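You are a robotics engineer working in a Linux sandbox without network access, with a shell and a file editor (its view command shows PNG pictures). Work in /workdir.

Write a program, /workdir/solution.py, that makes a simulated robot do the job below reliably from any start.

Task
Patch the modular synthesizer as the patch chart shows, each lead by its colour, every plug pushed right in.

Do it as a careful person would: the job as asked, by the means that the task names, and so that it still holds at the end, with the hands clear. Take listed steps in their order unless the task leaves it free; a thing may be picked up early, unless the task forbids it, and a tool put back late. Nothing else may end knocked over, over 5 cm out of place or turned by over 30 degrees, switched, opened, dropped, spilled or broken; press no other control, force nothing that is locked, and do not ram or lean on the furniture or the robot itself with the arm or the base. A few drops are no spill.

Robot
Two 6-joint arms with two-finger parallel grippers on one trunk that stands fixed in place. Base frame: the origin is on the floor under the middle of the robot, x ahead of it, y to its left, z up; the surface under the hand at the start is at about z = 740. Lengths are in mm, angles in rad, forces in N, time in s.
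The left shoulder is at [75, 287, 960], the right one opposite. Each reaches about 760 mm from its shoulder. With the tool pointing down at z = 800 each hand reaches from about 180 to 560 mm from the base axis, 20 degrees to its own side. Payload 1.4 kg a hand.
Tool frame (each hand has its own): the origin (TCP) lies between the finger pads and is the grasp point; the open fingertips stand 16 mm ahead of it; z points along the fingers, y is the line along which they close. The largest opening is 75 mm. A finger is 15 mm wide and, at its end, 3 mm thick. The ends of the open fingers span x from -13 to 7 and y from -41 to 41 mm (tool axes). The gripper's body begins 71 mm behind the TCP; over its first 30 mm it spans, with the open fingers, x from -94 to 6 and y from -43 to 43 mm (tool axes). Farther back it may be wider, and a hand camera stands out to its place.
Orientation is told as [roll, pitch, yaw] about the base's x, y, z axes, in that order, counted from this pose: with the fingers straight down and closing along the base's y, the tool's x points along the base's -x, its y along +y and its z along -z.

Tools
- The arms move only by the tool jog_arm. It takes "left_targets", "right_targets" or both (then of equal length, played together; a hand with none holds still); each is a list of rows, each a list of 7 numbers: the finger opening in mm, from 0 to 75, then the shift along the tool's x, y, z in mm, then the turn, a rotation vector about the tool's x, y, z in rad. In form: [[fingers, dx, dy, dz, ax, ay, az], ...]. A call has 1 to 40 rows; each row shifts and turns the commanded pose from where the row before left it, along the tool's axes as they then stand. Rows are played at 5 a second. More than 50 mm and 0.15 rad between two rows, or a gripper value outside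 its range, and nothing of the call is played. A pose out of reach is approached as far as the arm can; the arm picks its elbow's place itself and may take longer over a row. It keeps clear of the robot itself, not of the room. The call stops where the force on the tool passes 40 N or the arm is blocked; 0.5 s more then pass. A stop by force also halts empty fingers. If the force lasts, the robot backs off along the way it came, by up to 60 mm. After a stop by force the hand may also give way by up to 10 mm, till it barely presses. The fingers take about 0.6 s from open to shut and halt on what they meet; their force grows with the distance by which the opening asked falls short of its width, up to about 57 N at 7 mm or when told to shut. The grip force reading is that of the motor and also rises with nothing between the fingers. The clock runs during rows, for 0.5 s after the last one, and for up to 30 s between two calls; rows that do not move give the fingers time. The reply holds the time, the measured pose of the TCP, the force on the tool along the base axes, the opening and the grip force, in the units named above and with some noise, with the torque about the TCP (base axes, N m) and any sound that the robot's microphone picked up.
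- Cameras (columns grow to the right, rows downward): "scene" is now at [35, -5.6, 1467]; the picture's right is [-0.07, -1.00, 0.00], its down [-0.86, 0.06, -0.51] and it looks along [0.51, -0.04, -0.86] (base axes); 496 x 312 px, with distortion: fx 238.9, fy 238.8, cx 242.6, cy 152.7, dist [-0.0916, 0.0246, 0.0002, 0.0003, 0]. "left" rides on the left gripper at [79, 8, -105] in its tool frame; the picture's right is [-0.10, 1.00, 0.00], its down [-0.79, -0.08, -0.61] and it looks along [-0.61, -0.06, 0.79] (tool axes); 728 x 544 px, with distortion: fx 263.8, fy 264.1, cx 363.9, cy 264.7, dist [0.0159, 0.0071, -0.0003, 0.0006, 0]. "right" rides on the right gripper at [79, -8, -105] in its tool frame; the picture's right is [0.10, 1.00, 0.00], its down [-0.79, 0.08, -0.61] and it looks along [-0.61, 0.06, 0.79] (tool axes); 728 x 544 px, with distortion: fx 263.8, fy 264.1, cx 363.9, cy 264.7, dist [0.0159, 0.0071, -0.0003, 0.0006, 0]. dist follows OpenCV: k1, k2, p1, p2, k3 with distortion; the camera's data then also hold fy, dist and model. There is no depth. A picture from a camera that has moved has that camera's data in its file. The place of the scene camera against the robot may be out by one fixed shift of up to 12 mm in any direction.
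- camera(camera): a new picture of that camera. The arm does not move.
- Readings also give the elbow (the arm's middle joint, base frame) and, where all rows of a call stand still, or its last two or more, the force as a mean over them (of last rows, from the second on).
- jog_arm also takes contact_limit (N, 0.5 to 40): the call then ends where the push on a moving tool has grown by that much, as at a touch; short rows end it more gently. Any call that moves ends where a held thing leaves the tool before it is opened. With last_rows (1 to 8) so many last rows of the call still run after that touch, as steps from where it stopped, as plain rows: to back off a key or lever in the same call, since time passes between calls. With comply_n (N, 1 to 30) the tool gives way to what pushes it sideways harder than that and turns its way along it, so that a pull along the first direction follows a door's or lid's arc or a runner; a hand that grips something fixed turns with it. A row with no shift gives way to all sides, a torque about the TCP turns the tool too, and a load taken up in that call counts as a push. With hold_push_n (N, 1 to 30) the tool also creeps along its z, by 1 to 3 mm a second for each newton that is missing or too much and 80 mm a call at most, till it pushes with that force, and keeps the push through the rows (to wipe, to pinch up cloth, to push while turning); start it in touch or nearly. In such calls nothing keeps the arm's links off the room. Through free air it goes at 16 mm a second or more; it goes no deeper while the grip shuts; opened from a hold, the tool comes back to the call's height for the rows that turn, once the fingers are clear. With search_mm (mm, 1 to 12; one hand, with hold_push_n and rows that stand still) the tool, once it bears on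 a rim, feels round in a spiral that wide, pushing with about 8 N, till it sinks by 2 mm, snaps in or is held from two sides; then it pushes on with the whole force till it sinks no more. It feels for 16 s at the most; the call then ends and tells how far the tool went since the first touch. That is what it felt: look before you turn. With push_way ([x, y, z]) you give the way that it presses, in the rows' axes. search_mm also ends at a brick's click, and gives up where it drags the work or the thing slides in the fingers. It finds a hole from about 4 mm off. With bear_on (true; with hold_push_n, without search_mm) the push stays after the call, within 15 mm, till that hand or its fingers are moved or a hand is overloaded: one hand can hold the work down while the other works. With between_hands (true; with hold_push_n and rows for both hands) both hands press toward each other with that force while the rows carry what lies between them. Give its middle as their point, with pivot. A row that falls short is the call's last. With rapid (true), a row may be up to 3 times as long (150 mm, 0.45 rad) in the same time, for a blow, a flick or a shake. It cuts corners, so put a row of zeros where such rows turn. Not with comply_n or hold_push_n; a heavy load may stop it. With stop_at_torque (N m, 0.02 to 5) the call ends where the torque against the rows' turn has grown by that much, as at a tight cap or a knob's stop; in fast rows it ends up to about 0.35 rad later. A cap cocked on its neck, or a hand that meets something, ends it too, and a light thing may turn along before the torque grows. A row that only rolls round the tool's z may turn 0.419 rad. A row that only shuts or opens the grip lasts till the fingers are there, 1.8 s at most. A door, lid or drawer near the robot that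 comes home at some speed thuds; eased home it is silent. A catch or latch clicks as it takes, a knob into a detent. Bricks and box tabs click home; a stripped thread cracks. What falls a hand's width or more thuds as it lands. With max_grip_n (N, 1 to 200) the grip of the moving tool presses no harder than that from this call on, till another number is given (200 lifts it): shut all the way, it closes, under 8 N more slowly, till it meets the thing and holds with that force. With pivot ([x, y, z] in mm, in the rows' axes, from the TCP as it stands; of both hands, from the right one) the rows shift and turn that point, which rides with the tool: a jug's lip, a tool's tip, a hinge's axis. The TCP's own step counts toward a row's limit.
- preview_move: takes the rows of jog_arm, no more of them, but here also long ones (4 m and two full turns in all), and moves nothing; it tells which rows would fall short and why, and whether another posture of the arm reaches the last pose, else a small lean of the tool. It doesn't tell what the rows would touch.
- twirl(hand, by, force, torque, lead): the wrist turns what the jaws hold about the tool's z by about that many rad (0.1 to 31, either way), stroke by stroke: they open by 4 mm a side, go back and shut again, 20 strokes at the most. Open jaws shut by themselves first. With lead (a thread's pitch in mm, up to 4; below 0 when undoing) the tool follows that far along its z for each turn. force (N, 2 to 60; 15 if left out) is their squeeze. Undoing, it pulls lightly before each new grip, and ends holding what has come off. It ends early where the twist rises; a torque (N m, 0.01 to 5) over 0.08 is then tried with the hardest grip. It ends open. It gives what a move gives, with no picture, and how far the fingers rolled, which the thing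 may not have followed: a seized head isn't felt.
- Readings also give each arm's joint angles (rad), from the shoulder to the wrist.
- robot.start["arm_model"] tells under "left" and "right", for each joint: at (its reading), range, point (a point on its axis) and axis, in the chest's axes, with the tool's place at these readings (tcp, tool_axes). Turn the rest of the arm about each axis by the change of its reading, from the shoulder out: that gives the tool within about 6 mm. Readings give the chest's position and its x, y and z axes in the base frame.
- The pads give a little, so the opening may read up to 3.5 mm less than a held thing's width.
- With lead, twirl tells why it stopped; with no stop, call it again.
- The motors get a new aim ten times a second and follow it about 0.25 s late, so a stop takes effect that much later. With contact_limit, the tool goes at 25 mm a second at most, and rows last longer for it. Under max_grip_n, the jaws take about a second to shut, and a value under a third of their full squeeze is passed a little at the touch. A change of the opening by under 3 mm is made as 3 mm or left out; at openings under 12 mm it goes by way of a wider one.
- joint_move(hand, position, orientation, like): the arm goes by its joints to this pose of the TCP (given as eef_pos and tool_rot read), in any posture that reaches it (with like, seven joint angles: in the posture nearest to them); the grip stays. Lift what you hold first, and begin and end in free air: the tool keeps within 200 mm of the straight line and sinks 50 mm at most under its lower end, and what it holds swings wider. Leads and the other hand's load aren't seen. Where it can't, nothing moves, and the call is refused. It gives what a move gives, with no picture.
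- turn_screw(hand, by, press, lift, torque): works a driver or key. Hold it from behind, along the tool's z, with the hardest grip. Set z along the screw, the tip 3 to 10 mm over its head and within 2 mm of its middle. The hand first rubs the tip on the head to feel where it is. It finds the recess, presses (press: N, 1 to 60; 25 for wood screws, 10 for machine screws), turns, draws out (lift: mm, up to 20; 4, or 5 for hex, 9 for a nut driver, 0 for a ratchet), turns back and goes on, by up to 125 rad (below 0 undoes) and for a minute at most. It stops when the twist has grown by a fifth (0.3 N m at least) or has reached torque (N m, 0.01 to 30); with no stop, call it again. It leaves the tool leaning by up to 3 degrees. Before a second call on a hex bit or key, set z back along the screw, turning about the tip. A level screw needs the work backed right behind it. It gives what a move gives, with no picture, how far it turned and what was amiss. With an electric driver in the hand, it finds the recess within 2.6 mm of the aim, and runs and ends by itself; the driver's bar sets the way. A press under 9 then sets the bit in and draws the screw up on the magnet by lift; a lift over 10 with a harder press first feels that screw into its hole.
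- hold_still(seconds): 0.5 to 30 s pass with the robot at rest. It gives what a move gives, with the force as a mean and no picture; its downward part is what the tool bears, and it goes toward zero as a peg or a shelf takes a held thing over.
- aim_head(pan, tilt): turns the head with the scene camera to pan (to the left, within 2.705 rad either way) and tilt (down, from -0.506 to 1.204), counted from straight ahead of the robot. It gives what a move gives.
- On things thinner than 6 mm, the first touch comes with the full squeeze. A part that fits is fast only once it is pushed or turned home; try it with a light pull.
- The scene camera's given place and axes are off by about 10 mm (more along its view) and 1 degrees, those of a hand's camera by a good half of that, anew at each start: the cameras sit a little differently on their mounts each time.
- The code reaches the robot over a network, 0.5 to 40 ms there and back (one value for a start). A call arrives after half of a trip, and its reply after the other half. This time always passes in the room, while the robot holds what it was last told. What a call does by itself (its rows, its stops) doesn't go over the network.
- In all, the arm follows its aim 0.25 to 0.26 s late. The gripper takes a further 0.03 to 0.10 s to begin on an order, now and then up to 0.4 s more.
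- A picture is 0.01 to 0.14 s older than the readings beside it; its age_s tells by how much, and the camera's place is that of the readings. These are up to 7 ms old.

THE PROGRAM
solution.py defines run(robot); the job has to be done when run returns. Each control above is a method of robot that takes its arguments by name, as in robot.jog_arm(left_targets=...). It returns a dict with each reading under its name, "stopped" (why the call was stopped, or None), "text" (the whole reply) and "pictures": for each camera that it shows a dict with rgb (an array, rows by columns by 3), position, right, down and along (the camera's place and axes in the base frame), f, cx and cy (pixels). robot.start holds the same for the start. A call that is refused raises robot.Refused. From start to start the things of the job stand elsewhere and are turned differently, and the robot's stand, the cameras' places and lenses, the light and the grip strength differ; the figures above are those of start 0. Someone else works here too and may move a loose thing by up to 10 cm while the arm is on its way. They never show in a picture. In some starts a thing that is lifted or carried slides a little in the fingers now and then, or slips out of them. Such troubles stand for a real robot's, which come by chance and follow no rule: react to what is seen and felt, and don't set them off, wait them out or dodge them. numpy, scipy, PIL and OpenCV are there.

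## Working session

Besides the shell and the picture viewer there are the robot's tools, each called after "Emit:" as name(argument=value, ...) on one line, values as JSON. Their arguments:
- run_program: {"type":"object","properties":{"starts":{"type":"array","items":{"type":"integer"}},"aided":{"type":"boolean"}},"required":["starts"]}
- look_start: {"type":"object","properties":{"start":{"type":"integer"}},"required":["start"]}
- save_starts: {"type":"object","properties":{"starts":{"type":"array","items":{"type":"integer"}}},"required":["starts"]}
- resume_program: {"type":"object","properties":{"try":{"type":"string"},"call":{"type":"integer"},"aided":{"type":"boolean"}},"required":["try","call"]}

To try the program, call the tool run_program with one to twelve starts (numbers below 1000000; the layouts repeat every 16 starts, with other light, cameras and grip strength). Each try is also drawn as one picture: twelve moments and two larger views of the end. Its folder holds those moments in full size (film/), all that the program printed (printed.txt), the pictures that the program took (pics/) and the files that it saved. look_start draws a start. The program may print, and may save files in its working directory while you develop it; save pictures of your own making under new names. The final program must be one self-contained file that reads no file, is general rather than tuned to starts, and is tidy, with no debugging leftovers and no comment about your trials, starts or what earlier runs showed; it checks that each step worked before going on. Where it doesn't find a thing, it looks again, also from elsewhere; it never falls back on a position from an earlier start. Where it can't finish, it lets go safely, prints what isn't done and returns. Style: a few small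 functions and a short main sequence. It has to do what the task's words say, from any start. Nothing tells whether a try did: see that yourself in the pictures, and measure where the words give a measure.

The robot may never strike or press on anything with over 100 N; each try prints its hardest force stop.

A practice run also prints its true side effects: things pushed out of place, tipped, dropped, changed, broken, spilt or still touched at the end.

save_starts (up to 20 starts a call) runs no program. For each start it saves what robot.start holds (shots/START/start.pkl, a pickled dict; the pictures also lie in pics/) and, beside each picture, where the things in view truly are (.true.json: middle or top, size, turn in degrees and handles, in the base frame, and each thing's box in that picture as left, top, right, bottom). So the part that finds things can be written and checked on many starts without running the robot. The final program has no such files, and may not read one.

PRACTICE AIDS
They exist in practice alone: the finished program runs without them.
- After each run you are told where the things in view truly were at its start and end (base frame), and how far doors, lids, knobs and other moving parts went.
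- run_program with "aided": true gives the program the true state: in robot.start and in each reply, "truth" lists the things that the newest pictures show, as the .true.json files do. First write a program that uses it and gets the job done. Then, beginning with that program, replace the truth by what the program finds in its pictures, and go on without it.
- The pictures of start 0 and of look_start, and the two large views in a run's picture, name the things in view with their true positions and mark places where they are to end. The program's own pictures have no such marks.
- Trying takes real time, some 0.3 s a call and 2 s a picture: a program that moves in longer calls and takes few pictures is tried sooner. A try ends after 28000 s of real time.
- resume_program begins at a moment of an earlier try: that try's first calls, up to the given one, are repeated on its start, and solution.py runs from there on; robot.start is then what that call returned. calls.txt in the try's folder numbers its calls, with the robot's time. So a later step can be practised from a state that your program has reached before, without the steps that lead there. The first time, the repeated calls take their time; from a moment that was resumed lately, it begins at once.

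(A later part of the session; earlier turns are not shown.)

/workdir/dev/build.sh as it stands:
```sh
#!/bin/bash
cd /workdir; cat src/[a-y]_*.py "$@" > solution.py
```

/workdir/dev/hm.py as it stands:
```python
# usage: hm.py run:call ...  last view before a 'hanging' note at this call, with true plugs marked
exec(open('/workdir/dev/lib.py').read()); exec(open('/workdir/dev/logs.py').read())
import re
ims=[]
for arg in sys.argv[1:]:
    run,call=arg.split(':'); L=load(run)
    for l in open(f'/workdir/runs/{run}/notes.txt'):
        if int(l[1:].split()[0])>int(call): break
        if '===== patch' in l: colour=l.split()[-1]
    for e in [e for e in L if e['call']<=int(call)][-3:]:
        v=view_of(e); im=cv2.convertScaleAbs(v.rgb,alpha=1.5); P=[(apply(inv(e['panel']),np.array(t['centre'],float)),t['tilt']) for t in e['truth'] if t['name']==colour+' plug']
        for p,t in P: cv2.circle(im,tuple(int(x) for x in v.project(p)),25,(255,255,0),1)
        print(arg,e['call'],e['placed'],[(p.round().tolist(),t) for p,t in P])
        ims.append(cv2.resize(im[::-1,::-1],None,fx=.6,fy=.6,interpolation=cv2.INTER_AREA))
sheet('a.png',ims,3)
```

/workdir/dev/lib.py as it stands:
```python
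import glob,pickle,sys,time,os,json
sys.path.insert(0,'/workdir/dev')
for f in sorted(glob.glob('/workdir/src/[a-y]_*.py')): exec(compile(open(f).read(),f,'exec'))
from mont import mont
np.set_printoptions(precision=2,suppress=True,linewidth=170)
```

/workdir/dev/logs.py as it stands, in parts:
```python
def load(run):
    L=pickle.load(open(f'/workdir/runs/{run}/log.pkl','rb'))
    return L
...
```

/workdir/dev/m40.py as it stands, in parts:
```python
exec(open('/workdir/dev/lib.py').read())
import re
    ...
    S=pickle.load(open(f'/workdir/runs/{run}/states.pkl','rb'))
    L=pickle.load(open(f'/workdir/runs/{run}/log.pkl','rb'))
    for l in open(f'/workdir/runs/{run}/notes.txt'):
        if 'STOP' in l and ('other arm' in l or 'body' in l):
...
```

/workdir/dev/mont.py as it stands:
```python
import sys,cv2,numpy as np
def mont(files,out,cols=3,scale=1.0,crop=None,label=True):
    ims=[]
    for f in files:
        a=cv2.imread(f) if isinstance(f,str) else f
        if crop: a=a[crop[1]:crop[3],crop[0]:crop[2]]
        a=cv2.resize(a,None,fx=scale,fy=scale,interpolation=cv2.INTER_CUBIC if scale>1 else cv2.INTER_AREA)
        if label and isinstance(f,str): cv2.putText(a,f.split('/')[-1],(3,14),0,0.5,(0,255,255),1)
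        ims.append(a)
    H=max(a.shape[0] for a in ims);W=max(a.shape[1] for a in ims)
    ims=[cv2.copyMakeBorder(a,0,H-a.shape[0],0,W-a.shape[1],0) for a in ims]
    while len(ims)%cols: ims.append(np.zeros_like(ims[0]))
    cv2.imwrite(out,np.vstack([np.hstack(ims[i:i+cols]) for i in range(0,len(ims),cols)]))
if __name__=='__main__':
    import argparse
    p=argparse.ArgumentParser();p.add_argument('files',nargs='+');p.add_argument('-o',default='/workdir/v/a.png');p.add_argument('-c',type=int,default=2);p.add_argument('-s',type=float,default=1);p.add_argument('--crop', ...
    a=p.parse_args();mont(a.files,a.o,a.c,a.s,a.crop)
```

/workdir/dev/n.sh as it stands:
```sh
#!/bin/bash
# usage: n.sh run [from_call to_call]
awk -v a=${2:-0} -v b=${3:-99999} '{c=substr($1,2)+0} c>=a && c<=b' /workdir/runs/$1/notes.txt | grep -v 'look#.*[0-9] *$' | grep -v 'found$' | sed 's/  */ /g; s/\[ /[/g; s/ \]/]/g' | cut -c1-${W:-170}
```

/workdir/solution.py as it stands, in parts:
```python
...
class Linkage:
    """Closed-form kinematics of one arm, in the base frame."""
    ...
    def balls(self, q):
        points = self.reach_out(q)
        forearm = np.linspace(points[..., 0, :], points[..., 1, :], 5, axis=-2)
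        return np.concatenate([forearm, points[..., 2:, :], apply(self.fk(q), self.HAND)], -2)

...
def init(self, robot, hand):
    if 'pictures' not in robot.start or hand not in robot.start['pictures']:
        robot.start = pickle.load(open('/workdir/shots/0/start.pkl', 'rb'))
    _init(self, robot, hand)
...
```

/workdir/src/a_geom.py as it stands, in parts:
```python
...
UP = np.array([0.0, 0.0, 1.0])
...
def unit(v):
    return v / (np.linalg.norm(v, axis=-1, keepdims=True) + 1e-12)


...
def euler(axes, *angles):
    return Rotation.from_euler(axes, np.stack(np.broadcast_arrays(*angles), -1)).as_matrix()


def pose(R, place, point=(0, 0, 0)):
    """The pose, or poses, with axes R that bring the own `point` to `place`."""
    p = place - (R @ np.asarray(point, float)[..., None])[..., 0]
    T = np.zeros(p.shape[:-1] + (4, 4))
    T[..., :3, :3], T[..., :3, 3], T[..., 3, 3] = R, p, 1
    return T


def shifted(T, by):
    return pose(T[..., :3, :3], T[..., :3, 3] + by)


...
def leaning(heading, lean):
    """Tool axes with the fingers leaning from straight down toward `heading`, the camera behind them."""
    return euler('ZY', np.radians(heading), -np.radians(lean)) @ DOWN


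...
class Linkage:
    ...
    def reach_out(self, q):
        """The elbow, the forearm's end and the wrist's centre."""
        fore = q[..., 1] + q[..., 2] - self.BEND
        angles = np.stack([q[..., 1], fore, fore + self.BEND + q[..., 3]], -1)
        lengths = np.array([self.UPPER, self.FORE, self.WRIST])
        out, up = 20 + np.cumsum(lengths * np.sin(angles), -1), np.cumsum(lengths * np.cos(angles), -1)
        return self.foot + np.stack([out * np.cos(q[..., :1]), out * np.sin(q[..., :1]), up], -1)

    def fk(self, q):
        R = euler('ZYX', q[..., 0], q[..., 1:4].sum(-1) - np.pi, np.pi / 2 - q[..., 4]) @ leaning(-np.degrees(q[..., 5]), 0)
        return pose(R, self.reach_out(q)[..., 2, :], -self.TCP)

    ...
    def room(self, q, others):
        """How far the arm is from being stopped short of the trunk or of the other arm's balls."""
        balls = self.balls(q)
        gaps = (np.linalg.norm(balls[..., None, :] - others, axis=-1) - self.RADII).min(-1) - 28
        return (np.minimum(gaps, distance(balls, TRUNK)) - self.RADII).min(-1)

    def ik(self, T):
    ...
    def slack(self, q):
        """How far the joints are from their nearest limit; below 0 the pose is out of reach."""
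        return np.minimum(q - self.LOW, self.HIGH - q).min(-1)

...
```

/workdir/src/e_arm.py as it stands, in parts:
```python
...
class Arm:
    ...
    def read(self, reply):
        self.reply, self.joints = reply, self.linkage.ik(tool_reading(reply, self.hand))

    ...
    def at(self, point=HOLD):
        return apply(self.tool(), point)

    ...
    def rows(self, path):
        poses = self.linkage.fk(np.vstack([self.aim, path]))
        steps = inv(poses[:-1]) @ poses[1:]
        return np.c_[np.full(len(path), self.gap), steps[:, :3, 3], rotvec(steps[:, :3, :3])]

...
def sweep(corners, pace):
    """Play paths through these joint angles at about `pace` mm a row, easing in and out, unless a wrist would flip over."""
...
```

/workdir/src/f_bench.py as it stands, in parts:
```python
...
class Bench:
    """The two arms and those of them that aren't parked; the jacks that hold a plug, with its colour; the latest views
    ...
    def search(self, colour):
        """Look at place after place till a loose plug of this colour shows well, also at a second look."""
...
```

```bash
cd /workdir && cat > dev/m41.py <<'EOF'
exec(open('/workdir/dev/lib.py').read())
import re
np.set_printoptions(precision=1)
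arr=lambda s:[np.array(x.split(),float) for x in re.findall(r'\[([-\d .e+]+)\]',s)]
for d in sorted(sum([glob.glob(f'/workdir/runs/{r}_start*') for r in sys.argv[1:]],[])):
    L=pickle.load(open(d+'/log.pkl','rb')); lines=open(d+'/notes.txt').read().split('\n'); seq=[]
    for i,l in enumerate(lines):
        x=l[l.find(']')+1:].strip()
        if x.startswith('look#'): e=L[int(x[5:].split()[0])]; fit=re.search(r'\((.*?)\)',x).group(1)
        if x.startswith('true'): tr=arr(x)[0]; tilt=x.split()[-3]
        if x.startswith('trail'):
            T=np.array(arr(x)); f=unit(e['tool'][:3,2]*[1,1,0]); B=np.array([f,np.cross(UP,f),UP]); nxt=' '.join(lines[i+1:i+4])
            ok='snap' in ' '.join(l for l in lines[i+1:i+6] if True).split('trail')[0]
            seq.append(f"   {l.split()[0]} {e['hand'][0]} head {np.degrees(np.arctan2(f[1],f[0])):.0f} q5 {e['joints'][4]:.1f} fit {fit} true {B@tr} t{tilt} lat {T[:,1]} z {T[:,2]} end {T[-1,0]} {'OK' if ok else ''}")
            if ok:
                if len(seq)>1: print(d[-11:]); print('\n'.join(re.sub(' +',' ',s) for s in seq))
                seq=[]
        if '=====' in x and seq: print(d[-11:],'FAILED'); print('\n'.join(re.sub(' +',' ',s) for s in seq)); seq=[]
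EOF
python3 dev/m41.py 039 | awk '/start14/{skip=1;next} /^0|start/{skip=0} !skip' | cut -c1-170
```

```text
039_start11 FAILED
 [136 r head 30 q5 1.7 fit 82, 106, 0 true [-1.7 -0.6 -0.8] t13 lat [ 0.9 -0.1 -0.2 -0.1 1.3] z [-1.3 -0.9 -0.9 -1. -2.9] end 5.7 
 [147 r head 31 q5 1.7 fit 84, 114, 0 true [-0.4 -1.5 -0.7] t14 lat [-1.6 -3. -2.7 -2.7 -2.9] z [-2. -1.7 -1.7 -1.6 -1.7] end 9.9 
 [158 r head 30 q5 1.7 fit 86, 114, 0 true [-0.6 -0.8 -0.9] t14 lat [2.8 1.2 2. 1.6 0.6] z [-2.3 -1.8 -1.8 -1.8 -2.2] end 6.8 
 [167 r head 30 q5 1.8 fit 83, 112, 0 true [-0.5 -0.8 -1.2] t15 lat [ 1.6 -1.2 0.3 0.3] z [-1.7 -1.6 -1.3 -2.9] end 5.4 
 [179 r head 31 q5 1.7 fit 82, 110, 0 true [-0.6 -1. -0.8] t14 lat [-3.9 -4.9 -4. -4.7 -4.1] z [-1.8 -1.4 -1.4 -1.2 -1.4] end 8.3 
 [188 r head 30 q5 1.7 fit 85, 114, 0 true [-0.7 -1. -0.2] t15 lat [1.5 2.4 2. 2.8 3. ] z [-2.5 -2.2 -2.3 -2.1 -2.1] end 8.3 
039_start11 FAILED
 [506 r head 30 q5 1.6 fit 99, 144, 3 true [-5.1 -0.7 -0.3] t9 lat [0.6 0.3 0.5 0. 0.2] z [-1.3 -1. -1. -1. -1.9] end 6.9 
 [517 r head 31 q5 1.6 fit 98, 146, 3 true [-5. -0.6 0.4] t10 lat [-0.8 -1.5 -1.3 -1.5 -0.1] z [-2.1 -1.5 -1.4 -1.5 -3.7] end 8.7 
039_start11
 [627 r head 24 q5 1.6 fit 107, 172, 4 true [-3.2 -0.6 0.5] t1 lat [-1.9 -0.7 -1.1 -0.8 -1.2] z [-1. -0.4 -0.5 -0.4 -0.6] end 6.6 
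 [636 r head 24 q5 1.5 fit 106, 169, 2 true [-4.1 -0.9 1.1] t0 lat [-2.4 -3.2 -2.6 -3. -2.3] z [-2.3 -1.9 -1.8 -1.7 -1.9] end 9.4 
 [645 r head 24 q5 1.6 fit 106, 169, 3 true [-3.4 -1. 0.9] t0 lat [1.8 1.7 2. 0.1] z [-1.4 -1.4 -1.1 -4.1] end 3.1 OK
039_start11
 [664 l head -24 q5 1.5 fit 116, 180, 2 true [-7.9 0.9 0.6] t3 lat [-0.3 0.3 -0.1 -0.3 -0.6] z [-1.8 -1.4 -1.6 -1.6 -1.6] end 5.6 
 [673 l head -24 q5 1.5 fit 126, 181, 2 true [-8.3 0.4 1. ] t4 lat [-1.3 -1.9 -1.6 -1.9 -1.6] z [-2.8 -2.1 -2.1 -2.1 -3. ] end 8.4 
 [683 l head -24 q5 1.5 fit 125, 181, 2 true [-8.3 0. 0.3] t4 lat [2.3 2.3 2.3 1.7 1.9] z [-2.5 -2. -2.3 -2. -2.4] end 9.0 
 [694 l head -24 q5 1.5 fit 128, 181, 2 true [-7.3 0.2 1.4] t4 lat [ 1. -0.2 1.2 0.1 0.5] z [-3.2 -2.3 -2.7 -2.8 -5. ] end 10.6 OK
039_start12
 [165 r head 24 q5 1.6 fit 109, 151, 4 true [-2.5 0.7 0.4] t0 lat [-1.3 -1.3 0.1 -1.4 -0.6] z [-1.7 -1.2 -1.2 -1. -1.2] end 7.1 
 [176 r head 24 q5 1.7 fit 102, 152, 2 true [-2.8 0. 0.7] t1 lat [-5.2 -3.5 -2.8 -3.3 -3.4] z [-2.4 -2. -1.8 -1.8 -1.9] end 10.7 
 [186 r head 24 q5 1.7 fit 98, 151, 4 true [-3.4 0.3 -0.1] t1 lat [2.2 2. 1.5 2.6 2.2] z [-2.6 -2. -1.9 -1.7 -2. ] end 9.6 
 [196 r head 24 q5 1.7 fit 106, 151, 4 true [-2.1 0.7 0.2] t1 lat [ 0.3 0.1 0.1 -0.4] z [-2.5 -2.4 -2.1 -4.8] end 2.3 OK
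/039_start2
 [223 l head -6 q5 1.1 fit 125, 168, 0 true [4.9 0. 0.4] t1 lat [0.3 2.7 0.6 1.1 0.5] z [-1.3 -1.1 -0.8 -1.2 -1.1] end 6.5 
 [232 l head -6 q5 1.1 fit 121, 168, 0 true [4.8 0. 0.3] t2 lat [-2.9 -0.1 1.2] z [-2. -1.9 -4.9] end -4.6 OK
/039_start5
 [442 r head 19 q5 1.6 fit 112, 179, 2 true [-3.4 -0.5 0.9] t1 lat [-0.9 0.8 -1.4 0.2 0.6] z [-1.9 -1.5 -1.4 -1.8 -1.4] end 5.8 
 [452 r head 18 q5 1.6 fit 110, 175, 2 true [-3.5 -0.7 0.8] t1 lat [-2.2 -2.7 -1.7 -2.1 -1.6] z [-2.2 -1.6 -1.6 -1.9 -1.9] end 5.1 
 [463 r head 18 q5 1.6 fit 106, 175, 1 true [-4.5 -0.7 -0.3] t8 lat [2.2 2.4 2.1 1.9 1.2] z [-2.2 -1.5 -1.7 -1.6 -2.8] end 7.3 
 [474 r head 18 q5 1.6 fit 111, 176, 2 true [-4.6 -0.7 0.7] t9 lat [0.2 0. 0.1 0.2 1.6] z [-2.2 -1.7 -1.8 -1.8 -4.6] end 7.5 OK
/039_start9
 [352 l head -6 q5 1.5 fit 126, 166, 4 true [-3.1 0.4 0.2] t2 lat [0.8 0.8 0.6 0.8 0.1] z [-1.3 -0.8 -0.9 -0.8 -1.2] end 5.4 
 [362 l head -6 q5 1.5 fit 129, 166, 3 true [-3.5 1.1 0.5] t2 lat [-2.3 -1.1 -2.5 -2.4] z [-1.9 -1.2 -1.2 -3.1] end 5.2 OK
/039_start9
 [487 r head 30 q5 1.6 fit 111, 190, 3 true [3.1 0.9 0.5] t1 lat [-1.2 -0.9 -1.2 -0.1 -1.3] z [-0.8 -0.3 -0.5 -0.5 -0.6] end 6.9 
 [496 r head 30 q5 1.6 fit 112, 190, 3 true [3.7 0.8 0.1] t2 lat [-3.2 -2.1 -3.3 -2. -2.8] z [-1.4 -0.9 -1.3 -1.1 -1.1] end 9.2 
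 [506 r head 30 q5 1.6 fit 110, 190, 3 true [3.4 0.8 0.7] t2 lat [2.5 2.3 2.2 2.1 2.7] z [-1.6 -1.1 -1.1 -1.2 -1.1] end 8.8 
 [514 r head 30 q5 1.7 fit 112, 190, 3 true [ 3.2 -0. 1. ] t2 lat [0.8 0.2 0.1] z [-1.8 -1.7 -4.3] end -3.2 OK
```

```bash
cd /workdir && python3 dev/hm.py 039_start11:732 039_start11:762 039_start11:800; W=150 dev/n.sh 039_start11 699 735 | grep -v UNPL; grep -h SLID runs/03[69]_start*/notes.txt | sed 's/  */ /g'
```

```text
039_start11:732 724 True [([-87.0, 36.0, 429.0], 115), ([-97.0, 28.0, 436.0], 110)]
039_start11:732 726 True [([-88.0, 37.0, 429.0], 115), ([-97.0, 29.0, 436.0], 110)]
039_start11:732 728 True [([-89.0, 36.0, 429.0], 115), ([-98.0, 29.0, 436.0], 111)]
039_start11:762 757 True [([-98.0, 34.0, 432.0], 90), ([-110.0, 28.0, 439.0], 85)]
039_start11:762 759 True [([-98.0, 34.0, 431.0], 90), ([-110.0, 28.0, 439.0], 85)]
039_start11:762 762 True [([-98.0, 34.0, 431.0], 90), ([-109.0, 28.0, 439.0], 85)]
039_start11:800 790 True [([-91.0, 35.0, 435.0], 105), ([-100.0, 28.0, 445.0], 99)]
039_start11:800 793 True [([-91.0, 36.0, 435.0], 105), ([-100.0, 29.0, 445.0], 100)]
039_start11:800 799 True [([-104.0, 53.0, 434.0], 106), ([-114.0, 47.0, 443.0], 99)]
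[699 1854s] ===== patch pink
[706 1872s] found P([-163.5 -243. -44.5] [-91 -41 0] [81]) P([-153.6 -257.2 -44.5] [-98 -20 0] [79])
[708 1875s] again P([-153.8 -257.2 -43.8] [-97 -21 -13] [82 65]) P([-164.7 -243.5 -40.2] [-82 -41 -41] [82 73])
[708 1875s] strain 0.0
[708 1875s] grasp right P([-164.7 -243.5 -40.2] [-82 -41 -41] [82 73]) [90. 0. 0.]
[710 1879s] close P([-165.1 -243.6 -39.6] [-83 -42 -36] [25 22 78])
[710 1879s] true [0.9 -0.5 -1.5] tilt 74 est 69
[716 1896s] down P([3.1 2.1 6.5] [100 0 0] [25 22 78]) gap 9.9
[720 1913s] ===== held pink
[726 1941s] hanging
[728 1948s] hanging
[735 1980s] hanging
[281 785s] look#47 r (169, 176, 8) [ -0. -0.1 6.1 39.3 -15.9 0.1] 6 SLID
[479 1408s] look#80 l (127, 149, 4) [ 0.7 -0.2 -0.9 -0.9 2.6 -1.4] 8 SLID
[509 1486s] look#84 l (82, 104, 1) [ 0.6 0. 0.4 1.4 0.5 -3.4] 19 SLID
[53 146s] look#17 l (151, 174, 5) [-0.2 0.1 -0.5 2.4 0.6 0.9] 1 SLID
[171 477s] look#35 l (95, 122, 3) [-0.2 -1.2 0.3 2.1 -1.2 3.2] 32 SLID
[50 150s] look#15 l (127, 127, 3) [ -0.2 -0.1 4.2 -5.7 -16.6 1.4] 4 SLID
[249 805s] look#53 r (130, 135, 3) [ 0.1 -0. -1.1 -8.9 0.3 0.4] 0 SLID
[282 859s] look#56 l (169, 172, 4) [ 0.6 -0. -1. -2. 4.9 -0.9] 6 SLID
[51 136s] look#16 l (92, 93, 5) [ 0.1 -0.3 4.8 -2.8 -21.3 0.6] 4 SLID
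[210 688s] look#53 l (89, 98, 1) [-0.5 -0.4 0.7 1.7 0.9 1.1] 8 SLID
[58 168s] look#19 l (104, 131, 8) [ 0.6 -0.4 -0.9 0.5 4.1 3.8] 13 SLID
[188 534s] look#37 r (165, 175, 8) [ 0. -0.1 4.3 27.7 -8.2 -0.4] 3 SLID
[62 171s] look#21 l (173, 173, 9) [ 0.8 -0.1 -0.8 -0.1 4.4 -1.5] 7 SLID
[463 1429s] look#89 l (87, 108, 1) [ 0.5 -0.1 -0.5 -2. -0.4 -1.7] 8 SLID
[245 681s] look#43 r (173, 179, 9) [ 0. -0.1 4.9 30.8 -14. -0.1] 4 SLID
[476 1401s] look#82 l (77, 99, 1) [ 0.4 0. -0.7 -1.1 -0.3 -2.1] 8 SLID
[162 450s] look#37 l (79, 115, 0) [-0.7 0.2 -0.5 41.6 -2.5 1.6] 16 SLID
[237 641s] look#43 r (173, 185, 2) [ 0. -0.1 0.3 -38.3 -0.7 0.9] 7 SLID
[790 2294s] look#128 r (169, 190, 2) [ 0.1 -0. -3.2 -2.7 21.2 0.3] 2 SLID
[886 2605s] look#146 l (151, 190, 2) [-0.9 0.2 -0.1 0.3 -0.2 -1.8] 13 SLID
[197 582s] look#40 r (157, 159, 7) [ -0.1 -0.1 4.3 29.2 -11.1 -0.5] 3 SLID
[284 849s] look#56 r (168, 172, 6) [ -0.1 -0.1 10.7 63.2 -30.1 -0.7] 18 SLID
[401 1212s] look#72 r (173, 176, 6) [ -0. -0.2 -3.1 -21. 7.9 0. ] 2 SLID
[421 1264s] look#73 r (174, 177, 6) [ -0.1 -0.1 -4.1 -26. 9.1 -0.1] 3 SLID
```

View /workdir/v/a.png

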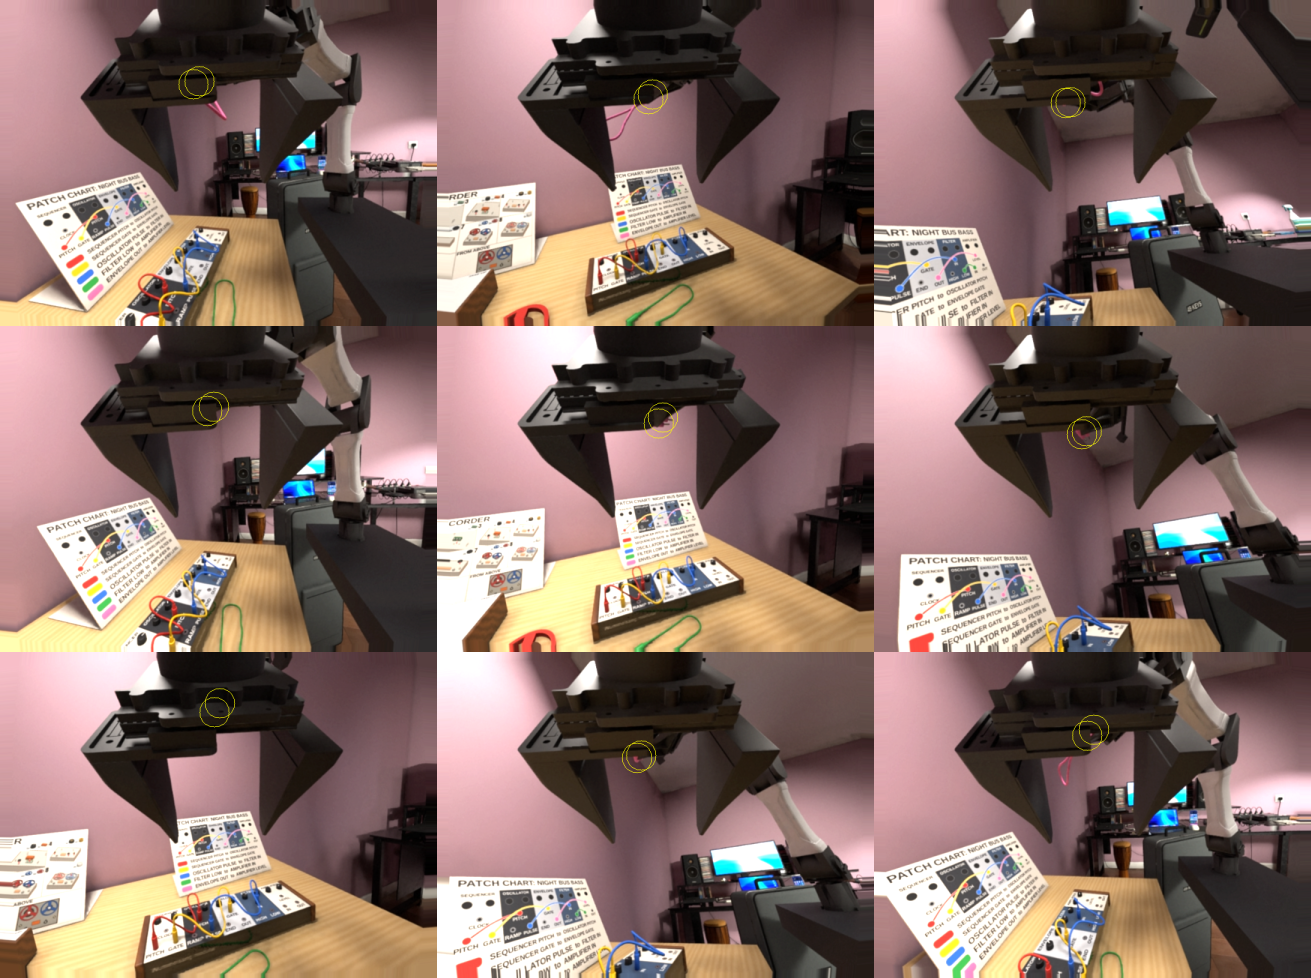

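```bash
cd /workdir && cat > dev/m42.py <<'EOF'
exec(open('/workdir/dev/lib.py').read())
np.set_printoptions(precision=0)
KL,KR=Linkage(1),Linkage(-1)
def rep(ql,qr):
    a,b=KL.balls(np.array(ql)),KR.balls(np.array(qr)); G=cdist(a,b)-KL.RADII[:,None]-KL.RADII-28
    i,j=np.unravel_index(G.argmin(),G.shape); print(round(G.min()),'left ball',i,a[i],'right ball',j,b[j])
rep([-1.1,0.17,1.64,-0.21,0.29,1.8],[0.69,-0.06,2.32,-0.25,1.56,0.11])
rep([-1.1,0.17,1.64,-0.21,0.29,1.8],[0.86,-0.23,2.38,-0.13,1.79,0.3])
rep([-0.24,-0.03,2.12,1.11,1.14,-0.85],[0.91,0.64,1.4,0.16,1.53,0.02])
EOF
python3 dev/m42.py; grep -n "meet the other" runs/017_start1/printed.txt | head -3 | cut -c1-400; grep -l "preview_move" dev/*.py dev/old/* runs/*/solution.py | head
```

```text
27 left ball 8 [ 333.  -37. 1216.] right ball 5 [ 290. -110. 1083.]
9 left ball 8 [ 333.  -37. 1216.] right ball 8 [ 306.  -49. 1065.]
19 left ball 5 [ 303.  241. 1080.] right ball 8 [ 404.  148. 1019.]
41:[85 281s]   STOP right ['right hand out of reach, approached as far as the arm can: row 13 (row 13: the arm would meet the other arm; short by 8.0 mm and 0.052 rad)'] [ 121.3   81.   141.7   88.6  202.2 -112.8]
45:[87 286s]   STOP right ['right hand out of reach, approached as far as the arm can: row 9 (row 9: the arm would meet the other arm; short by 12.0 mm and 0.035 rad)'] [116.   64.6 153.7  94.1 194.1 -86.5]
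46:[88 287s]   STOP left ['left hand out of reach, approached as far as the arm can: row 5 (row 5: the arm would meet the other arm; short by 7.0 mm and 0.017 rad)'] [-85.   80.8  83.5 142.9 159.8  44.2]
```

```bash
cd /workdir && cat > dev/x5.py <<'EOF'
import pickle, re, time
def run(robot):
    bench = Bench(robot); L, R = bench.arms; draw = np.random.default_rng(int(L.reply['left_eef_pos'][0] * 10 + 1000 * L.reply['right_eef_pos'][2]))
    for arm in bench.arms: sweep({arm: [arm.parked]}, 60)
    def sample(arm):
        place = draw.uniform((230, -150, 830), (520, 150, 1240)) + (0, 60 * arm.side, 0)
        way = place - arm.linkage.foot
        Rm = leaning(np.degrees(np.arctan2(way[1], way[0])) - arm.side * draw.uniform(-50, 60), draw.uniform(10, 100)) @ euler('Z', np.radians(draw.uniform(-105, 105) * (draw.random() < 0.5)))
        return arm.linkage.ik(pose(Rm, place))
    data, t0 = [], time.time()
    while len(data) < 900:
        still, mover = (L, R) if draw.random() < 0.5 else (R, L)
        qs, qm = sample(still), sample(mover)
        if draw.random() < 0.3: qs = still.linkage.ik(shifted(still.linkage.fk(qs), (0, -150 * still.side, 0)))
        if min(still.linkage.slack(qs), mover.linkage.slack(qm)) < 0.03: continue
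        if still.linkage.room(np.linspace(still.parked, qs, 12), mover.linkage.balls(mover.parked)).min() < 15: continue
        line = np.linspace(mover.parked, qm, 80); room = mover.linkage.room(line, still.linkage.balls(qs))
        if room.min() > -25 or room[0] < 50: continue
        a, b = np.argmax(room < 60), np.argmax(room < -45) or room.argmin()
        if a < 2 or b <= a: continue
        paths = {still: np.vstack([np.linspace(still.parked, qs, 7)[1:], [qs] * 34]), mover: np.vstack([[mover.parked] * 6, np.linspace(mover.parked, line[a], 7)[1:], np.linspace(line[a], line[b], 29)[1:]])}
        gaps = {arm: int(draw.choice([10, 75])) for arm in paths}
        for arm in paths: arm.gap = gaps[arm]
        try: r = robot.preview_move(**{arm.hand + '_targets': arm.rows(p).tolist() for arm, p in paths.items()})
        except robot.Refused as e: print('refused', e); continue
        if len(data) < 2: print(r['text'][:700])
        data.append(dict(mover=mover.hand, left=paths[L], right=paths[R], gaps=(gaps[L], gaps[R]), text=r['text']))
        if time.time() - t0 > 400: break
    print(len(data)); pickle.dump(data, open('prev.pkl', 'wb'))
def note(*a): pass
EOF
dev/build.sh dev/x5.py
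```

```text
(no output)
```

Emit:
run_program(starts=[1,4], aided=true)

```text
start 1: the program crashed; ended at 6 s after 2 calls; force stops 0; side effects: none; picture: runs/040_start1/film.png
truly, at the start (base frame, mm): red patch lead middle [388.0, -167.0, 743.0]; red plug middle [406.0, -262.0, 745.0], turned 178.0 degrees; red plug middle [364.0, -261.0, 745.0], turned 178.0 degrees; yellow patch lead middle [347.0, -24.0, 743.0]; yellow plug middle [348.0, 73.0, 745.0], turned -14.0 degrees; yellow plug middle [389.0, 63.0, 745.0], turned -14.0 degrees; blue patch lead middle [624.0, -79.0, 743.0]; blue plug middle [678.0, -160.0, 745.0], turned -158.0 degrees; blue plug middle [639.0, -175.0, 745.0], turned -158.0 degrees; green patch lead middle [443.0, 138.0, 765.0]; green plug middle [487.0, 208.0, 745.0], turned -32.0 degrees; green plug middle [522.0, 185.0, 745.0], turned -32.0 degrees; pink patch lead middle [288.0, -70.0, 743.0]; pink plug middle [312.0, -164.0, 745.0], turned -177.0 degrees; pink plug middle [270.0, -165.0, 745.0], turned -178.0 degrees; speed knob middle [308.0, 465.0, 748.0], turned -40.0 degrees
truly, at the end (base frame, mm): red patch lead middle [388.0, -167.0, 743.0]; red plug middle [406.0, -262.0, 745.0], turned 178.0 degrees; red plug middle [364.0, -261.0, 745.0], turned 178.0 degrees; yellow patch lead middle [347.0, -24.0, 743.0]; yellow plug middle [348.0, 73.0, 745.0], turned -14.0 degrees; yellow plug middle [389.0, 63.0, 745.0], turned -14.0 degrees; blue patch lead middle [624.0, -79.0, 743.0]; blue plug middle [678.0, -160.0, 745.0], turned -158.0 degrees; blue plug middle [639.0, -175.0, 745.0], turned -158.0 degrees; green patch lead middle [443.0, 138.0, 765.0]; green plug middle [487.0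, 208.0, 745.0], turned -32.0 degrees; green plug middle [522.0, 185.0, 745.0], turned -32.0 degrees; pink patch lead middle [288.0, -70.0, 743.0]; pink plug middle [312.0, -164.0, 745.0], turned -177.0 degrees; pink plug middle [270.0, -165.0, 745.0], turned -178.0 degrees; speed knob middle [308.0, 465.0, 748.0], turned -40.0 degrees
Traceback (most recent call last):
  File "solution.py", line 1405, in run
    if still.linkage.room(np.linspace(still.parked, qs, 12), mover.linkage.balls(mover.parked)).min() < 15: continue
       ~~~~~~~~~~~~~~~~~~^^^^^^^^^^^^^^^^^^^^^^^^^^^^^^^^^^^^^^^^^^^^^^^^^^^^^^^^^^^^^^^^^^^^^^
  File "solution.py", line 109, in room
    balls = self.balls(q)
  File "solution.py", line 105, in balls
    return np.concatenate([forearm, points[..., 2:, :], apply(self.fk(q), self.HAND)], -2)
                                                              ~~~~~~~^^^
  File "solution.py", line 99, in fk
    R = euler('ZYX', q[..., 0], q[..., 1:4].sum(-1) - np.pi, np.pi / 2 - q[..., 4]) @ leaning(-np.degrees(q[..., 5]), 0)
        ~~~~~^^^^^^^^^^^^^^^^^^^^^^^^^^^^^^^^^^^^^^^^^^^^^^^^^^^^^^^^^^^^^^^^^^^^^^
  File "solution.py", line 36, in euler
    return Rotation.from_euler(axes, np.stack(np.broadcast_arrays(*angles), -1)).as_matrix()
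           ~~~~~~~~~~~~~~~~~~~^^^^^^^^^^^^^^^^^^^^^^^^^^^^^^^^^^^^^^^^^^^^^^^^^^
  File "scipy/spatial/transform/_rotation.pyx", line 1428, in scipy.spatial.transform._rotation.Rotation.from_euler
  File "scipy/spatial/transform/_rotation.pyx", line 541, in scipy.spatial.transform._rotation._format_angles
ValueError: Expected `angles` to be at most 2-dimensional with width equal to number of axes specified, got (12, 1, 3) for shape

start 4: the program crashed; ended at 9 s after 2 calls; force stops 0; side effects: none; picture: runs/040_start4/film.png
truly, at the start (base frame, mm): red patch lead middle [412.0, 19.0, 743.0]; red plug middle [405.0, -77.0, 745.0], turned 163.0 degrees; red plug middle [365.0, -65.0, 745.0], turned 164.0 degrees; yellow patch lead middle [339.0, 203.0, 743.0]; yellow plug middle [352.0, 299.0, 745.0], turned -20.0 degrees; yellow plug middle [391.0, 284.0, 745.0], turned -20.0 degrees; blue patch lead middle [698.0, -86.0, 743.0]; blue plug middle [683.0, -184.0, 745.0], turned 155.0 degrees; green patch lead middle [376.0, 103.0, 743.0]; green plug middle [381.0, 200.0, 745.0], turned -15.0 degrees; green plug middle [421.0, 189.0, 745.0], turned -15.0 degrees; pink patch lead middle [505.0, -181.0, 743.0]; pink plug middle [469.0, -271.0, 745.0], turned 146.0 degrees; pink plug middle [434.0, -248.0, 745.0], turned 146.0 degrees; roller cap middle [310.0, 346.0, 746.0], turned -90.0 degrees; modular synthesizer middle [539.0, 2.0, 770.0], turned -90.0 degrees
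truly, at the end (base frame, mm): red patch lead middle [412.0, 19.0, 743.0]; red plug middle [405.0, -77.0, 745.0], turned 163.0 degrees; red plug middle [365.0, -65.0, 745.0], turned 164.0 degrees; yellow patch lead middle [339.0, 203.0, 743.0]; yellow plug middle [352.0, 299.0, 745.0], turned -20.0 degrees; yellow plug middle [391.0, 284.0, 745.0], turned -20.0 degrees; blue patch lead middle [698.0, -86.0, 743.0]; blue plug middle [683.0, -184.0, 745.0], turned 155.0 degrees; blue plug middle [645.0, -166.0, 745.0], turned 155.0 degrees; green patch lead middle [376.0, 103.0, 743.0]; green plug middle [381.0, 200.0, 745.0], turned -15.0 degrees; green plug middle [421.0, 189.0, 745.0], turned -15.0 degrees; pink patch lead middle [505.0, -181.0, 743.0]; pink plug middle [469.0, -271.0, 745.0], turned 146.0 degrees; pink plug middle [434.0, -248.0, 745.0], turned 146.0 degrees; speed knob middle [308.0, 515.0, 748.0], turned -40.0 degrees
Traceback (most recent call last):
  File "solution.py", line 1405, in run
    if still.linkage.room(np.linspace(still.parked, qs, 12), mover.linkage.balls(mover.parked)).min() < 15: continue
       ~~~~~~~~~~~~~~~~~~^^^^^^^^^^^^^^^^^^^^^^^^^^^^^^^^^^^^^^^^^^^^^^^^^^^^^^^^^^^^^^^^^^^^^^
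  File "solution.py", line 109, in room
    balls = self.balls(q)
  File "solution.py", line 105, in balls
    return np.concatenate([forearm, points[..., 2:, :], apply(self.fk(q), self.HAND)], -2)
                                                              ~~~~~~~^^^
  File "solution.py", line 99, in fk
    R = euler('ZYX', q[..., 0], q[..., 1:4].sum(-1) - np.pi, np.pi / 2 - q[..., 4]) @ leaning(-np.degrees(q[..., 5]), 0)
        ~~~~~^^^^^^^^^^^^^^^^^^^^^^^^^^^^^^^^^^^^^^^^^^^^^^^^^^^^^^^^^^^^^^^^^^^^^^
  File "solution.py", line 36, in euler
    return Rotation.from_euler(axes, np.stack(np.broadcast_arrays(*angles), -1)).as_matrix()
           ~~~~~~~~~~~~~~~~~~~^^^^^^^^^^^^^^^^^^^^^^^^^^^^^^^^^^^^^^^^^^^^^^^^^^
  File "scipy/spatial/transform/_rotation.pyx", line 1428, in scipy.spatial.transform._rotation.Rotation.from_euler
  File "scipy/spatial/transform/_rotation.pyx", line 541, in scipy.spatial.transform._rotation._format_angles
ValueError: Expected `angles` to be at most 2-dimensional with width equal to number of axes specified, got (12, 1, 3) for shape
```

```bash
cd /workdir && sed -i "s/@ euler('Z', np.radians(draw.uniform(-105, 105) \* (draw.random() < 0.5)))/@ rot(UP * np.radians(draw.uniform(-105, 105) * (draw.random() < 0.5)))/" dev/x5.py && dev/build.sh dev/x5.py && cd /tmp && cat > t.py <<'EOF'
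import pickle,time
exec(open('/workdir/solution.py').read().replace('< 900','< 30'))
class R:
    start=pickle.load(open('/workdir/shots/0/start.pkl','rb')); Refused=ValueError
    def jog_arm(s,**k): return dict(s.start,stopped=None,text='')
    def preview_move(s,**k): return dict(text=str([np.abs(np.array(v)[:,1:]).sum(0).round() for v in k.values()]))
t=time.time(); run(R()); print(time.time()-t)
EOF
python3 t.py
```

```text
[array([244., 446., 260.,   1.,   1.,   1.]), array([496., 409., 151.,   0.,   1.,   2.])]
[array([660., 564.,  73.,   0.,   1.,   3.]), array([ 35., 296.,  45.,   1.,   0.,   1.])]
30
0.6351373195648193
```

Emit:
run_program(starts=[1], aided=true)

```text
start 1: the program ran to its end; ended at 35 s after 902 calls; force stops 0; side effects: none; picture: runs/041_start1/film.png
truly, at the start (base frame, mm): red patch lead middle [388.0, -167.0, 743.0]; red plug middle [406.0, -262.0, 745.0], turned 178.0 degrees; red plug middle [364.0, -261.0, 745.0], turned 178.0 degrees; yellow patch lead middle [347.0, -24.0, 743.0]; yellow plug middle [348.0, 73.0, 745.0], turned -14.0 degrees; yellow plug middle [389.0, 63.0, 745.0], turned -14.0 degrees; blue patch lead middle [624.0, -79.0, 743.0]; blue plug middle [678.0, -160.0, 745.0], turned -158.0 degrees; blue plug middle [639.0, -175.0, 745.0], turned -158.0 degrees; green patch lead middle [443.0, 138.0, 765.0]; green plug middle [487.0, 208.0, 745.0], turned -32.0 degrees; green plug middle [522.0, 185.0, 745.0], turned -32.0 degrees; pink patch lead middle [288.0, -70.0, 743.0]; pink plug middle [312.0, -164.0, 745.0], turned -177.0 degrees; pink plug middle [270.0, -165.0, 745.0], turned -178.0 degrees; speed knob middle [308.0, 465.0, 748.0], turned -40.0 degrees
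truly, at the end (base frame, mm): red patch lead middle [388.0, -167.0, 743.0]; red plug middle [406.0, -262.0, 745.0], turned 178.0 degrees; red plug middle [364.0, -261.0, 745.0], turned 178.0 degrees; yellow patch lead middle [347.0, -24.0, 743.0]; yellow plug middle [348.0, 73.0, 745.0], turned -14.0 degrees; yellow plug middle [389.0, 63.0, 745.0], turned -14.0 degrees; blue patch lead middle [624.0, -79.0, 743.0]; blue plug middle [678.0, -160.0, 745.0], turned -158.0 degrees; blue plug middle [639.0, -175.0, 745.0], turned -158.0 degrees; green patch lead middle [443.0, 138.0, 765.0]; green plug middle [487.0, 208.0, 745.0], turned -32.0 degrees; green plug middle [522.0, 185.0, 745.0], turned -32.0 degrees; pink patch lead middle [288.0, -70.0, 743.0]; pink plug middle [312.0, -164.0, 745.0], turned -177.0 degrees; pink plug middle [270.0, -165.0, 745.0], turned -178.0 degrees; speed knob middle [308.0, 465.0, 748.0], turned -40.0 degrees
right hand would fall short: row 35, 36, 37, 38, 39, 40 (row 35: the arm would meet the other arm; short by 7.0 mm and 0.017 rad; another posture of the arm reaches the last pose)
every row is in reach
900
```

```bash
cd /workdir && cat > dev/m43.py <<'EOF'
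exec(open('/workdir/dev/lib.py').read())
import re,collections
D=pickle.load(open('/workdir/runs/041_start1/prev.pkl','rb'))
KL,KR=Linkage(1),Linkage(-1)
hit,free,cnt=[],[],collections.Counter()
for d in D:
    m=re.findall(r'(\w+) hand would fall short.*?\(row (\d+): ([^;]*);',d['text'])
    if not m: cnt['free']+=1; k=41
    else:
        h,k,why=min(m,key=lambda x:int(x[1])); k=int(k); cnt[why+(' early' if k<14 else '')]+=1
        if k>=14 and 'other arm' in why: hit.append(np.r_[(d['left'][k-1]+d['left'][k-2])/2,(d['right'][k-1]+d['right'][k-2])/2,d['gaps'],d['mover']=='left'])
    if k>=14:
        for j in range(12,k-2,3): free.append(np.r_[d['left'][j],d['right'][j],d['gaps'],d['mover']=='left'])
hit,free=np.array(hit),np.array(free); print(cnt,len(hit),len(free))
def G(X): 
    a,b=KL.balls(X[:,:6]),KR.balls(X[:,6:12]); return np.linalg.norm(a[:,:,None]-b[:,None],axis=-1)-KL.RADII[:,None]-KL.RADII-28
g=G(hit).min((1,2)); print('room at hit',np.percentile(g,[0,1,5,25,50,75,95,99,100]))
print('free',np.percentile(G(free).min((1,2)),[0,1,5,25]))
for gp in ((10,10),(75,75)): s=(hit[:,12:14]==gp).all(1); print(gp,np.percentile(g[s],[5,25,50,75,95]))
c=collections.defaultdict(list)
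for x,gg in zip(G(hit),g): c[tuple(sorted(np.unravel_index(x.argmin(),x.shape)))].append(gg)
for k,v in sorted(c.items()):
    if len(v)>6: print([int(i) for i in k],len(v),np.percentile(v,[5,50,95]).round())
pickle.dump((hit,free),open('/workdir/dev/coll.pkl','wb'))
EOF
python3 dev/m43.py
```

```text
Counter({'free': 494, 'the arm would meet the other arm': 405, "the arm would meet the robot's body": 1}) 405 7060
room at hit [-49.97 -47.97 -43.94 -32.59 -21.67  -8.17  16.57  31.83  34.22]
free [-44.44 -40.27 -35.73 -12.39]
(10, 10) [-42.42 -33.96 -25.59 -12.49   4.47]
(75, 75) [-42.74 -32.2  -24.29  -9.05  16.61]
[3, 7] 8 [-37. -30. -19.]
[3, 8] 12 [-45. -28.  -8.]
[4, 6] 8 [-36. -26.  -9.]
[4, 7] 27 [-42. -15.  11.]
[4, 8] 26 [-41. -17.   6.]
[5, 6] 22 [-33. -22.  10.]
[5, 7] 33 [-39. -24.  23.]
[5, 8] 58 [-43. -23.  27.]
[5, 11] 14 [-38. -16.  16.]
[6, 8] 25 [-48.  -5.  25.]
[7, 8] 45 [-45. -20.   7.]
[7, 11] 7 [-44. -38. -26.]
[8, 8] 29 [-41. -17.  14.]
[8, 9] 10 [-39. -24.  -3.]
[8, 11] 16 [-39. -17.   4.]
```

```bash
cd /workdir && sed -i 's/while len(data) < 900/while len(data) < 4000/; s/room.min() > -25 or/room.min() > -40 or/; s/np.argmax(room < 60), np.argmax(room < -45)/np.argmax(room < 50), np.argmax(room < -65)/; s/t0 > 400/t0 > 700/; s/if len(data) < 2: print.*//' dev/x5.py && dev/build.sh dev/x5.py
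```

```text
(no output)
```

Emit:
run_program(starts=[4], aided=true)

```text
start 4: the program ran to its end; ended at 227 s after 3050 calls; force stops 0; side effects: none; picture: runs/042_start4/film.png
truly, at the start (base frame, mm): red patch lead middle [412.0, 19.0, 743.0]; red plug middle [405.0, -77.0, 745.0], turned 163.0 degrees; red plug middle [365.0, -65.0, 745.0], turned 164.0 degrees; yellow patch lead middle [339.0, 203.0, 743.0]; yellow plug middle [352.0, 299.0, 745.0], turned -20.0 degrees; yellow plug middle [391.0, 284.0, 745.0], turned -20.0 degrees; blue patch lead middle [698.0, -86.0, 743.0]; blue plug middle [683.0, -184.0, 745.0], turned 155.0 degrees; green patch lead middle [376.0, 103.0, 743.0]; green plug middle [381.0, 200.0, 745.0], turned -15.0 degrees; green plug middle [421.0, 189.0, 745.0], turned -15.0 degrees; pink patch lead middle [505.0, -181.0, 743.0]; pink plug middle [469.0, -271.0, 745.0], turned 146.0 degrees; pink plug middle [434.0, -248.0, 745.0], turned 146.0 degrees; roller cap middle [310.0, 346.0, 746.0], turned -90.0 degrees; modular synthesizer middle [539.0, 2.0, 770.0], turned -90.0 degrees
truly, at the end (base frame, mm): red patch lead middle [412.0, 19.0, 743.0]; red plug middle [405.0, -77.0, 745.0], turned 163.0 degrees; red plug middle [365.0, -65.0, 745.0], turned 164.0 degrees; yellow patch lead middle [339.0, 203.0, 743.0]; yellow plug middle [352.0, 299.0, 745.0], turned -20.0 degrees; yellow plug middle [391.0, 284.0, 745.0], turned -20.0 degrees; blue patch lead middle [698.0, -86.0, 743.0]; blue plug middle [683.0, -184.0, 745.0], turned 155.0 degrees; blue plug middle [645.0, -166.0, 745.0], turned 155.0 degrees; green patch lead middle [376.0, 103.0, 743.0]; green plug middle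 [381.0, 200.0, 745.0], turned -15.0 degrees; green plug middle [421.0, 189.0, 745.0], turned -15.0 degrees; pink patch lead middle [505.0, -181.0, 743.0]; pink plug middle [469.0, -271.0, 745.0], turned 146.0 degrees; pink plug middle [434.0, -248.0, 745.0], turned 146.0 degrees; speed knob middle [308.0, 515.0, 748.0], turned -40.0 degrees
3048
```

```bash
cd /workdir && sed -i "s#D=pickle.load(open('/workdir/runs/041_start1/prev.pkl','rb'))#D=sum([pickle.load(open(f'/workdir/runs/{r}/prev.pkl','rb')) for r in ('041_start1','042_start4')],[])#" dev/m43.py && python3 dev/m43.py | head -3 && cat > dev/m44.py <<'EOF'
exec(open('/workdir/dev/lib.py').read())
from scipy.optimize import minimize
np.set_printoptions(precision=0)
hit,free=pickle.load(open('/workdir/dev/coll.pkl','rb')); free=free[np.random.default_rng(0).random(len(free))<0.25]
X=np.vstack([hit,free]); ish=np.arange(len(X))<len(hit)
K=Linkage(1),Linkage(-1)
# frames: 0 forearm (origin elbow, z along), 1 link4 (origin forearm end), 2 tool, with fingers y offset
def frames(k,q):
    P=k.reach_out(q); side=np.stack([-np.sin(q[:,0]),np.cos(q[:,0]),0*q[:,0]],1); out=[]
    for a,b in ((P[:,0],P[:,1]),(P[:,1],P[:,2])):
        z=unit(b-a); out.append(pose(np.stack([np.cross(side,z),side,z],-1),a))
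    return np.stack(out+[k.fk(q)],1)
F=[frames(K[0],X[:,:6]),frames(K[1],X[:,6:12])]; gap=[X[:,12],X[:,13]]
# frame, x,y,z, radius, mirror, gapshare
B=[(0,0,0,z,50,0,0) for z in (0,70,130,190,252)]+[(1,0,0,74,50,0,0),(2,-44,0,-120,50,0,0),(2,-50,25,-80,40,1,0),(2,-25,10,-35,35,1,.5),(2,0,3,0,25,1,.5),(2,30,0,-122,25,0,0),(2,80,0,-115,35,0,0)]
if len(sys.argv)>1: B=eval(sys.argv[1])
B=np.array(B,float); idx=np.array([i for i in range(len(B)) for _ in range(1+int(B[i,5]))]); sg=np.ones(len(idx)); sg[1:][idx[1:]==idx[:-1]]=-1
mask=np.ones((len(B),4)); mask[B[:,5]==0,1]=0; mask[B[:,0]<2,0]=0; mask[B[:,0]<2,2]=0
def f(p,soft,full=False):
    p=B[:,1:5]+p.reshape(-1,4)*mask; loc=p[idx,:3]*np.c_[sg*0+1,sg,sg*0+1]; r=p[idx,3]; W=[];Rs=[]
    for s in (0,1):
        T=F[s][:,B[idx,0].astype(int)]; l=loc[None]+(gap[s][:,None]*B[idx,6]*sg)[...,None]*[0,1,0]
        W.append(np.einsum('nbij,nbj->nbi',T[...,:3,:3],l)+T[...,:3,3]); Rs.append(T[...,:3,:3])
    d=W[0][:,:,None]-W[1][:,None]; n=np.linalg.norm(d,axis=-1); G=n-r[:,None]-r; m=G.min((1,2))
    if full: return m,p
    w=np.exp(-(G-m[:,None,None])/soft); Z=w.sum((1,2)); w/=Z[:,None,None]; g=(w*G).sum((1,2))
    e=np.where(ish,g,np.minimum(g,0)); e2=np.sqrt(e*e+25); de=e/e2
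    w=w*de[:,None,None]; u=w[...,None]*d/n[...,None]
    gl=np.einsum('nbij,nbi->bj',Rs[0],u.sum(2))-np.einsum('nbij,nbi->bj',Rs[1],u.sum(1)); gr=-(w.sum((0,2))+w.sum((0,1)))
    grad=np.zeros((len(B),4)); np.add.at(grad,idx,np.c_[gl*np.c_[sg*0+1,sg,sg*0+1],gr])
    return e2.sum(),(grad*mask).ravel()
p=np.zeros(B[:,1:5].size); v=0*p; s=0*p
for it in range(260):
    L,g=f(p,max(4-it/50,0.5)); v=.8*v+.2*g; s=.95*s+.05*g*g; p-=(1.5 if it<180 else .4)*v/(np.sqrt(s/(1-.95**(it+1)))+3)
m,P=f(p,1,True); print(np.c_[B[:,0],P,B[:,5:]]); print('hit',np.percentile(m[ish],[0,1,5,25,50,75,95,99,100]),'free',np.percentile(m[~ish],[0,1,5]))
EOF
time python3 dev/m44.py
```

```text
Counter({'the arm would meet the other arm': 2290, 'free': 1647, "the arm would meet the robot's body": 6, 'the arm would meet the other arm early': 5}) 2290 28503
room at hit [-72.69 -67.16 -60.52 -42.46 -28.5  -12.91  17.85  31.56  43.1 ]
free [-65.08 -58.5  -47.53 -20.29]
[[   0.    0.    0.    0.   77.    0.    0.]
 [   0.    0.    0.   70.   26.    0.    0.]
 [   0.    0.    0.  130.   39.    0.    0.]
 [   0.    0.    0.  190.   46.    0.    0.]
 [   0.    0.    0.  252.   58.    0.    0.]
 [   1.    0.    0.   74.   42.    0.    0.]
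 [   2.  -97.    0. -174.   42.    0.    0.]
 [   2.  -81.   55.  -66.   11.    1.    0.]
 [   2.    2.   36.  -52.   11.    1.    0.]
 [   2.    3.  -31.    8.   10.    1.    0.]
 [   2.   23.    0. -118.   10.    0.    0.]
 [   2.   90.    0. -143.   11.    0.    0.]]
hit [-55. -33. -19.  -5.   1.  10.  28.  42.  59.] free [-38. -12.  -1.]
real	2m35.136s
user	1m47.472s
sys	0m47.626s
```

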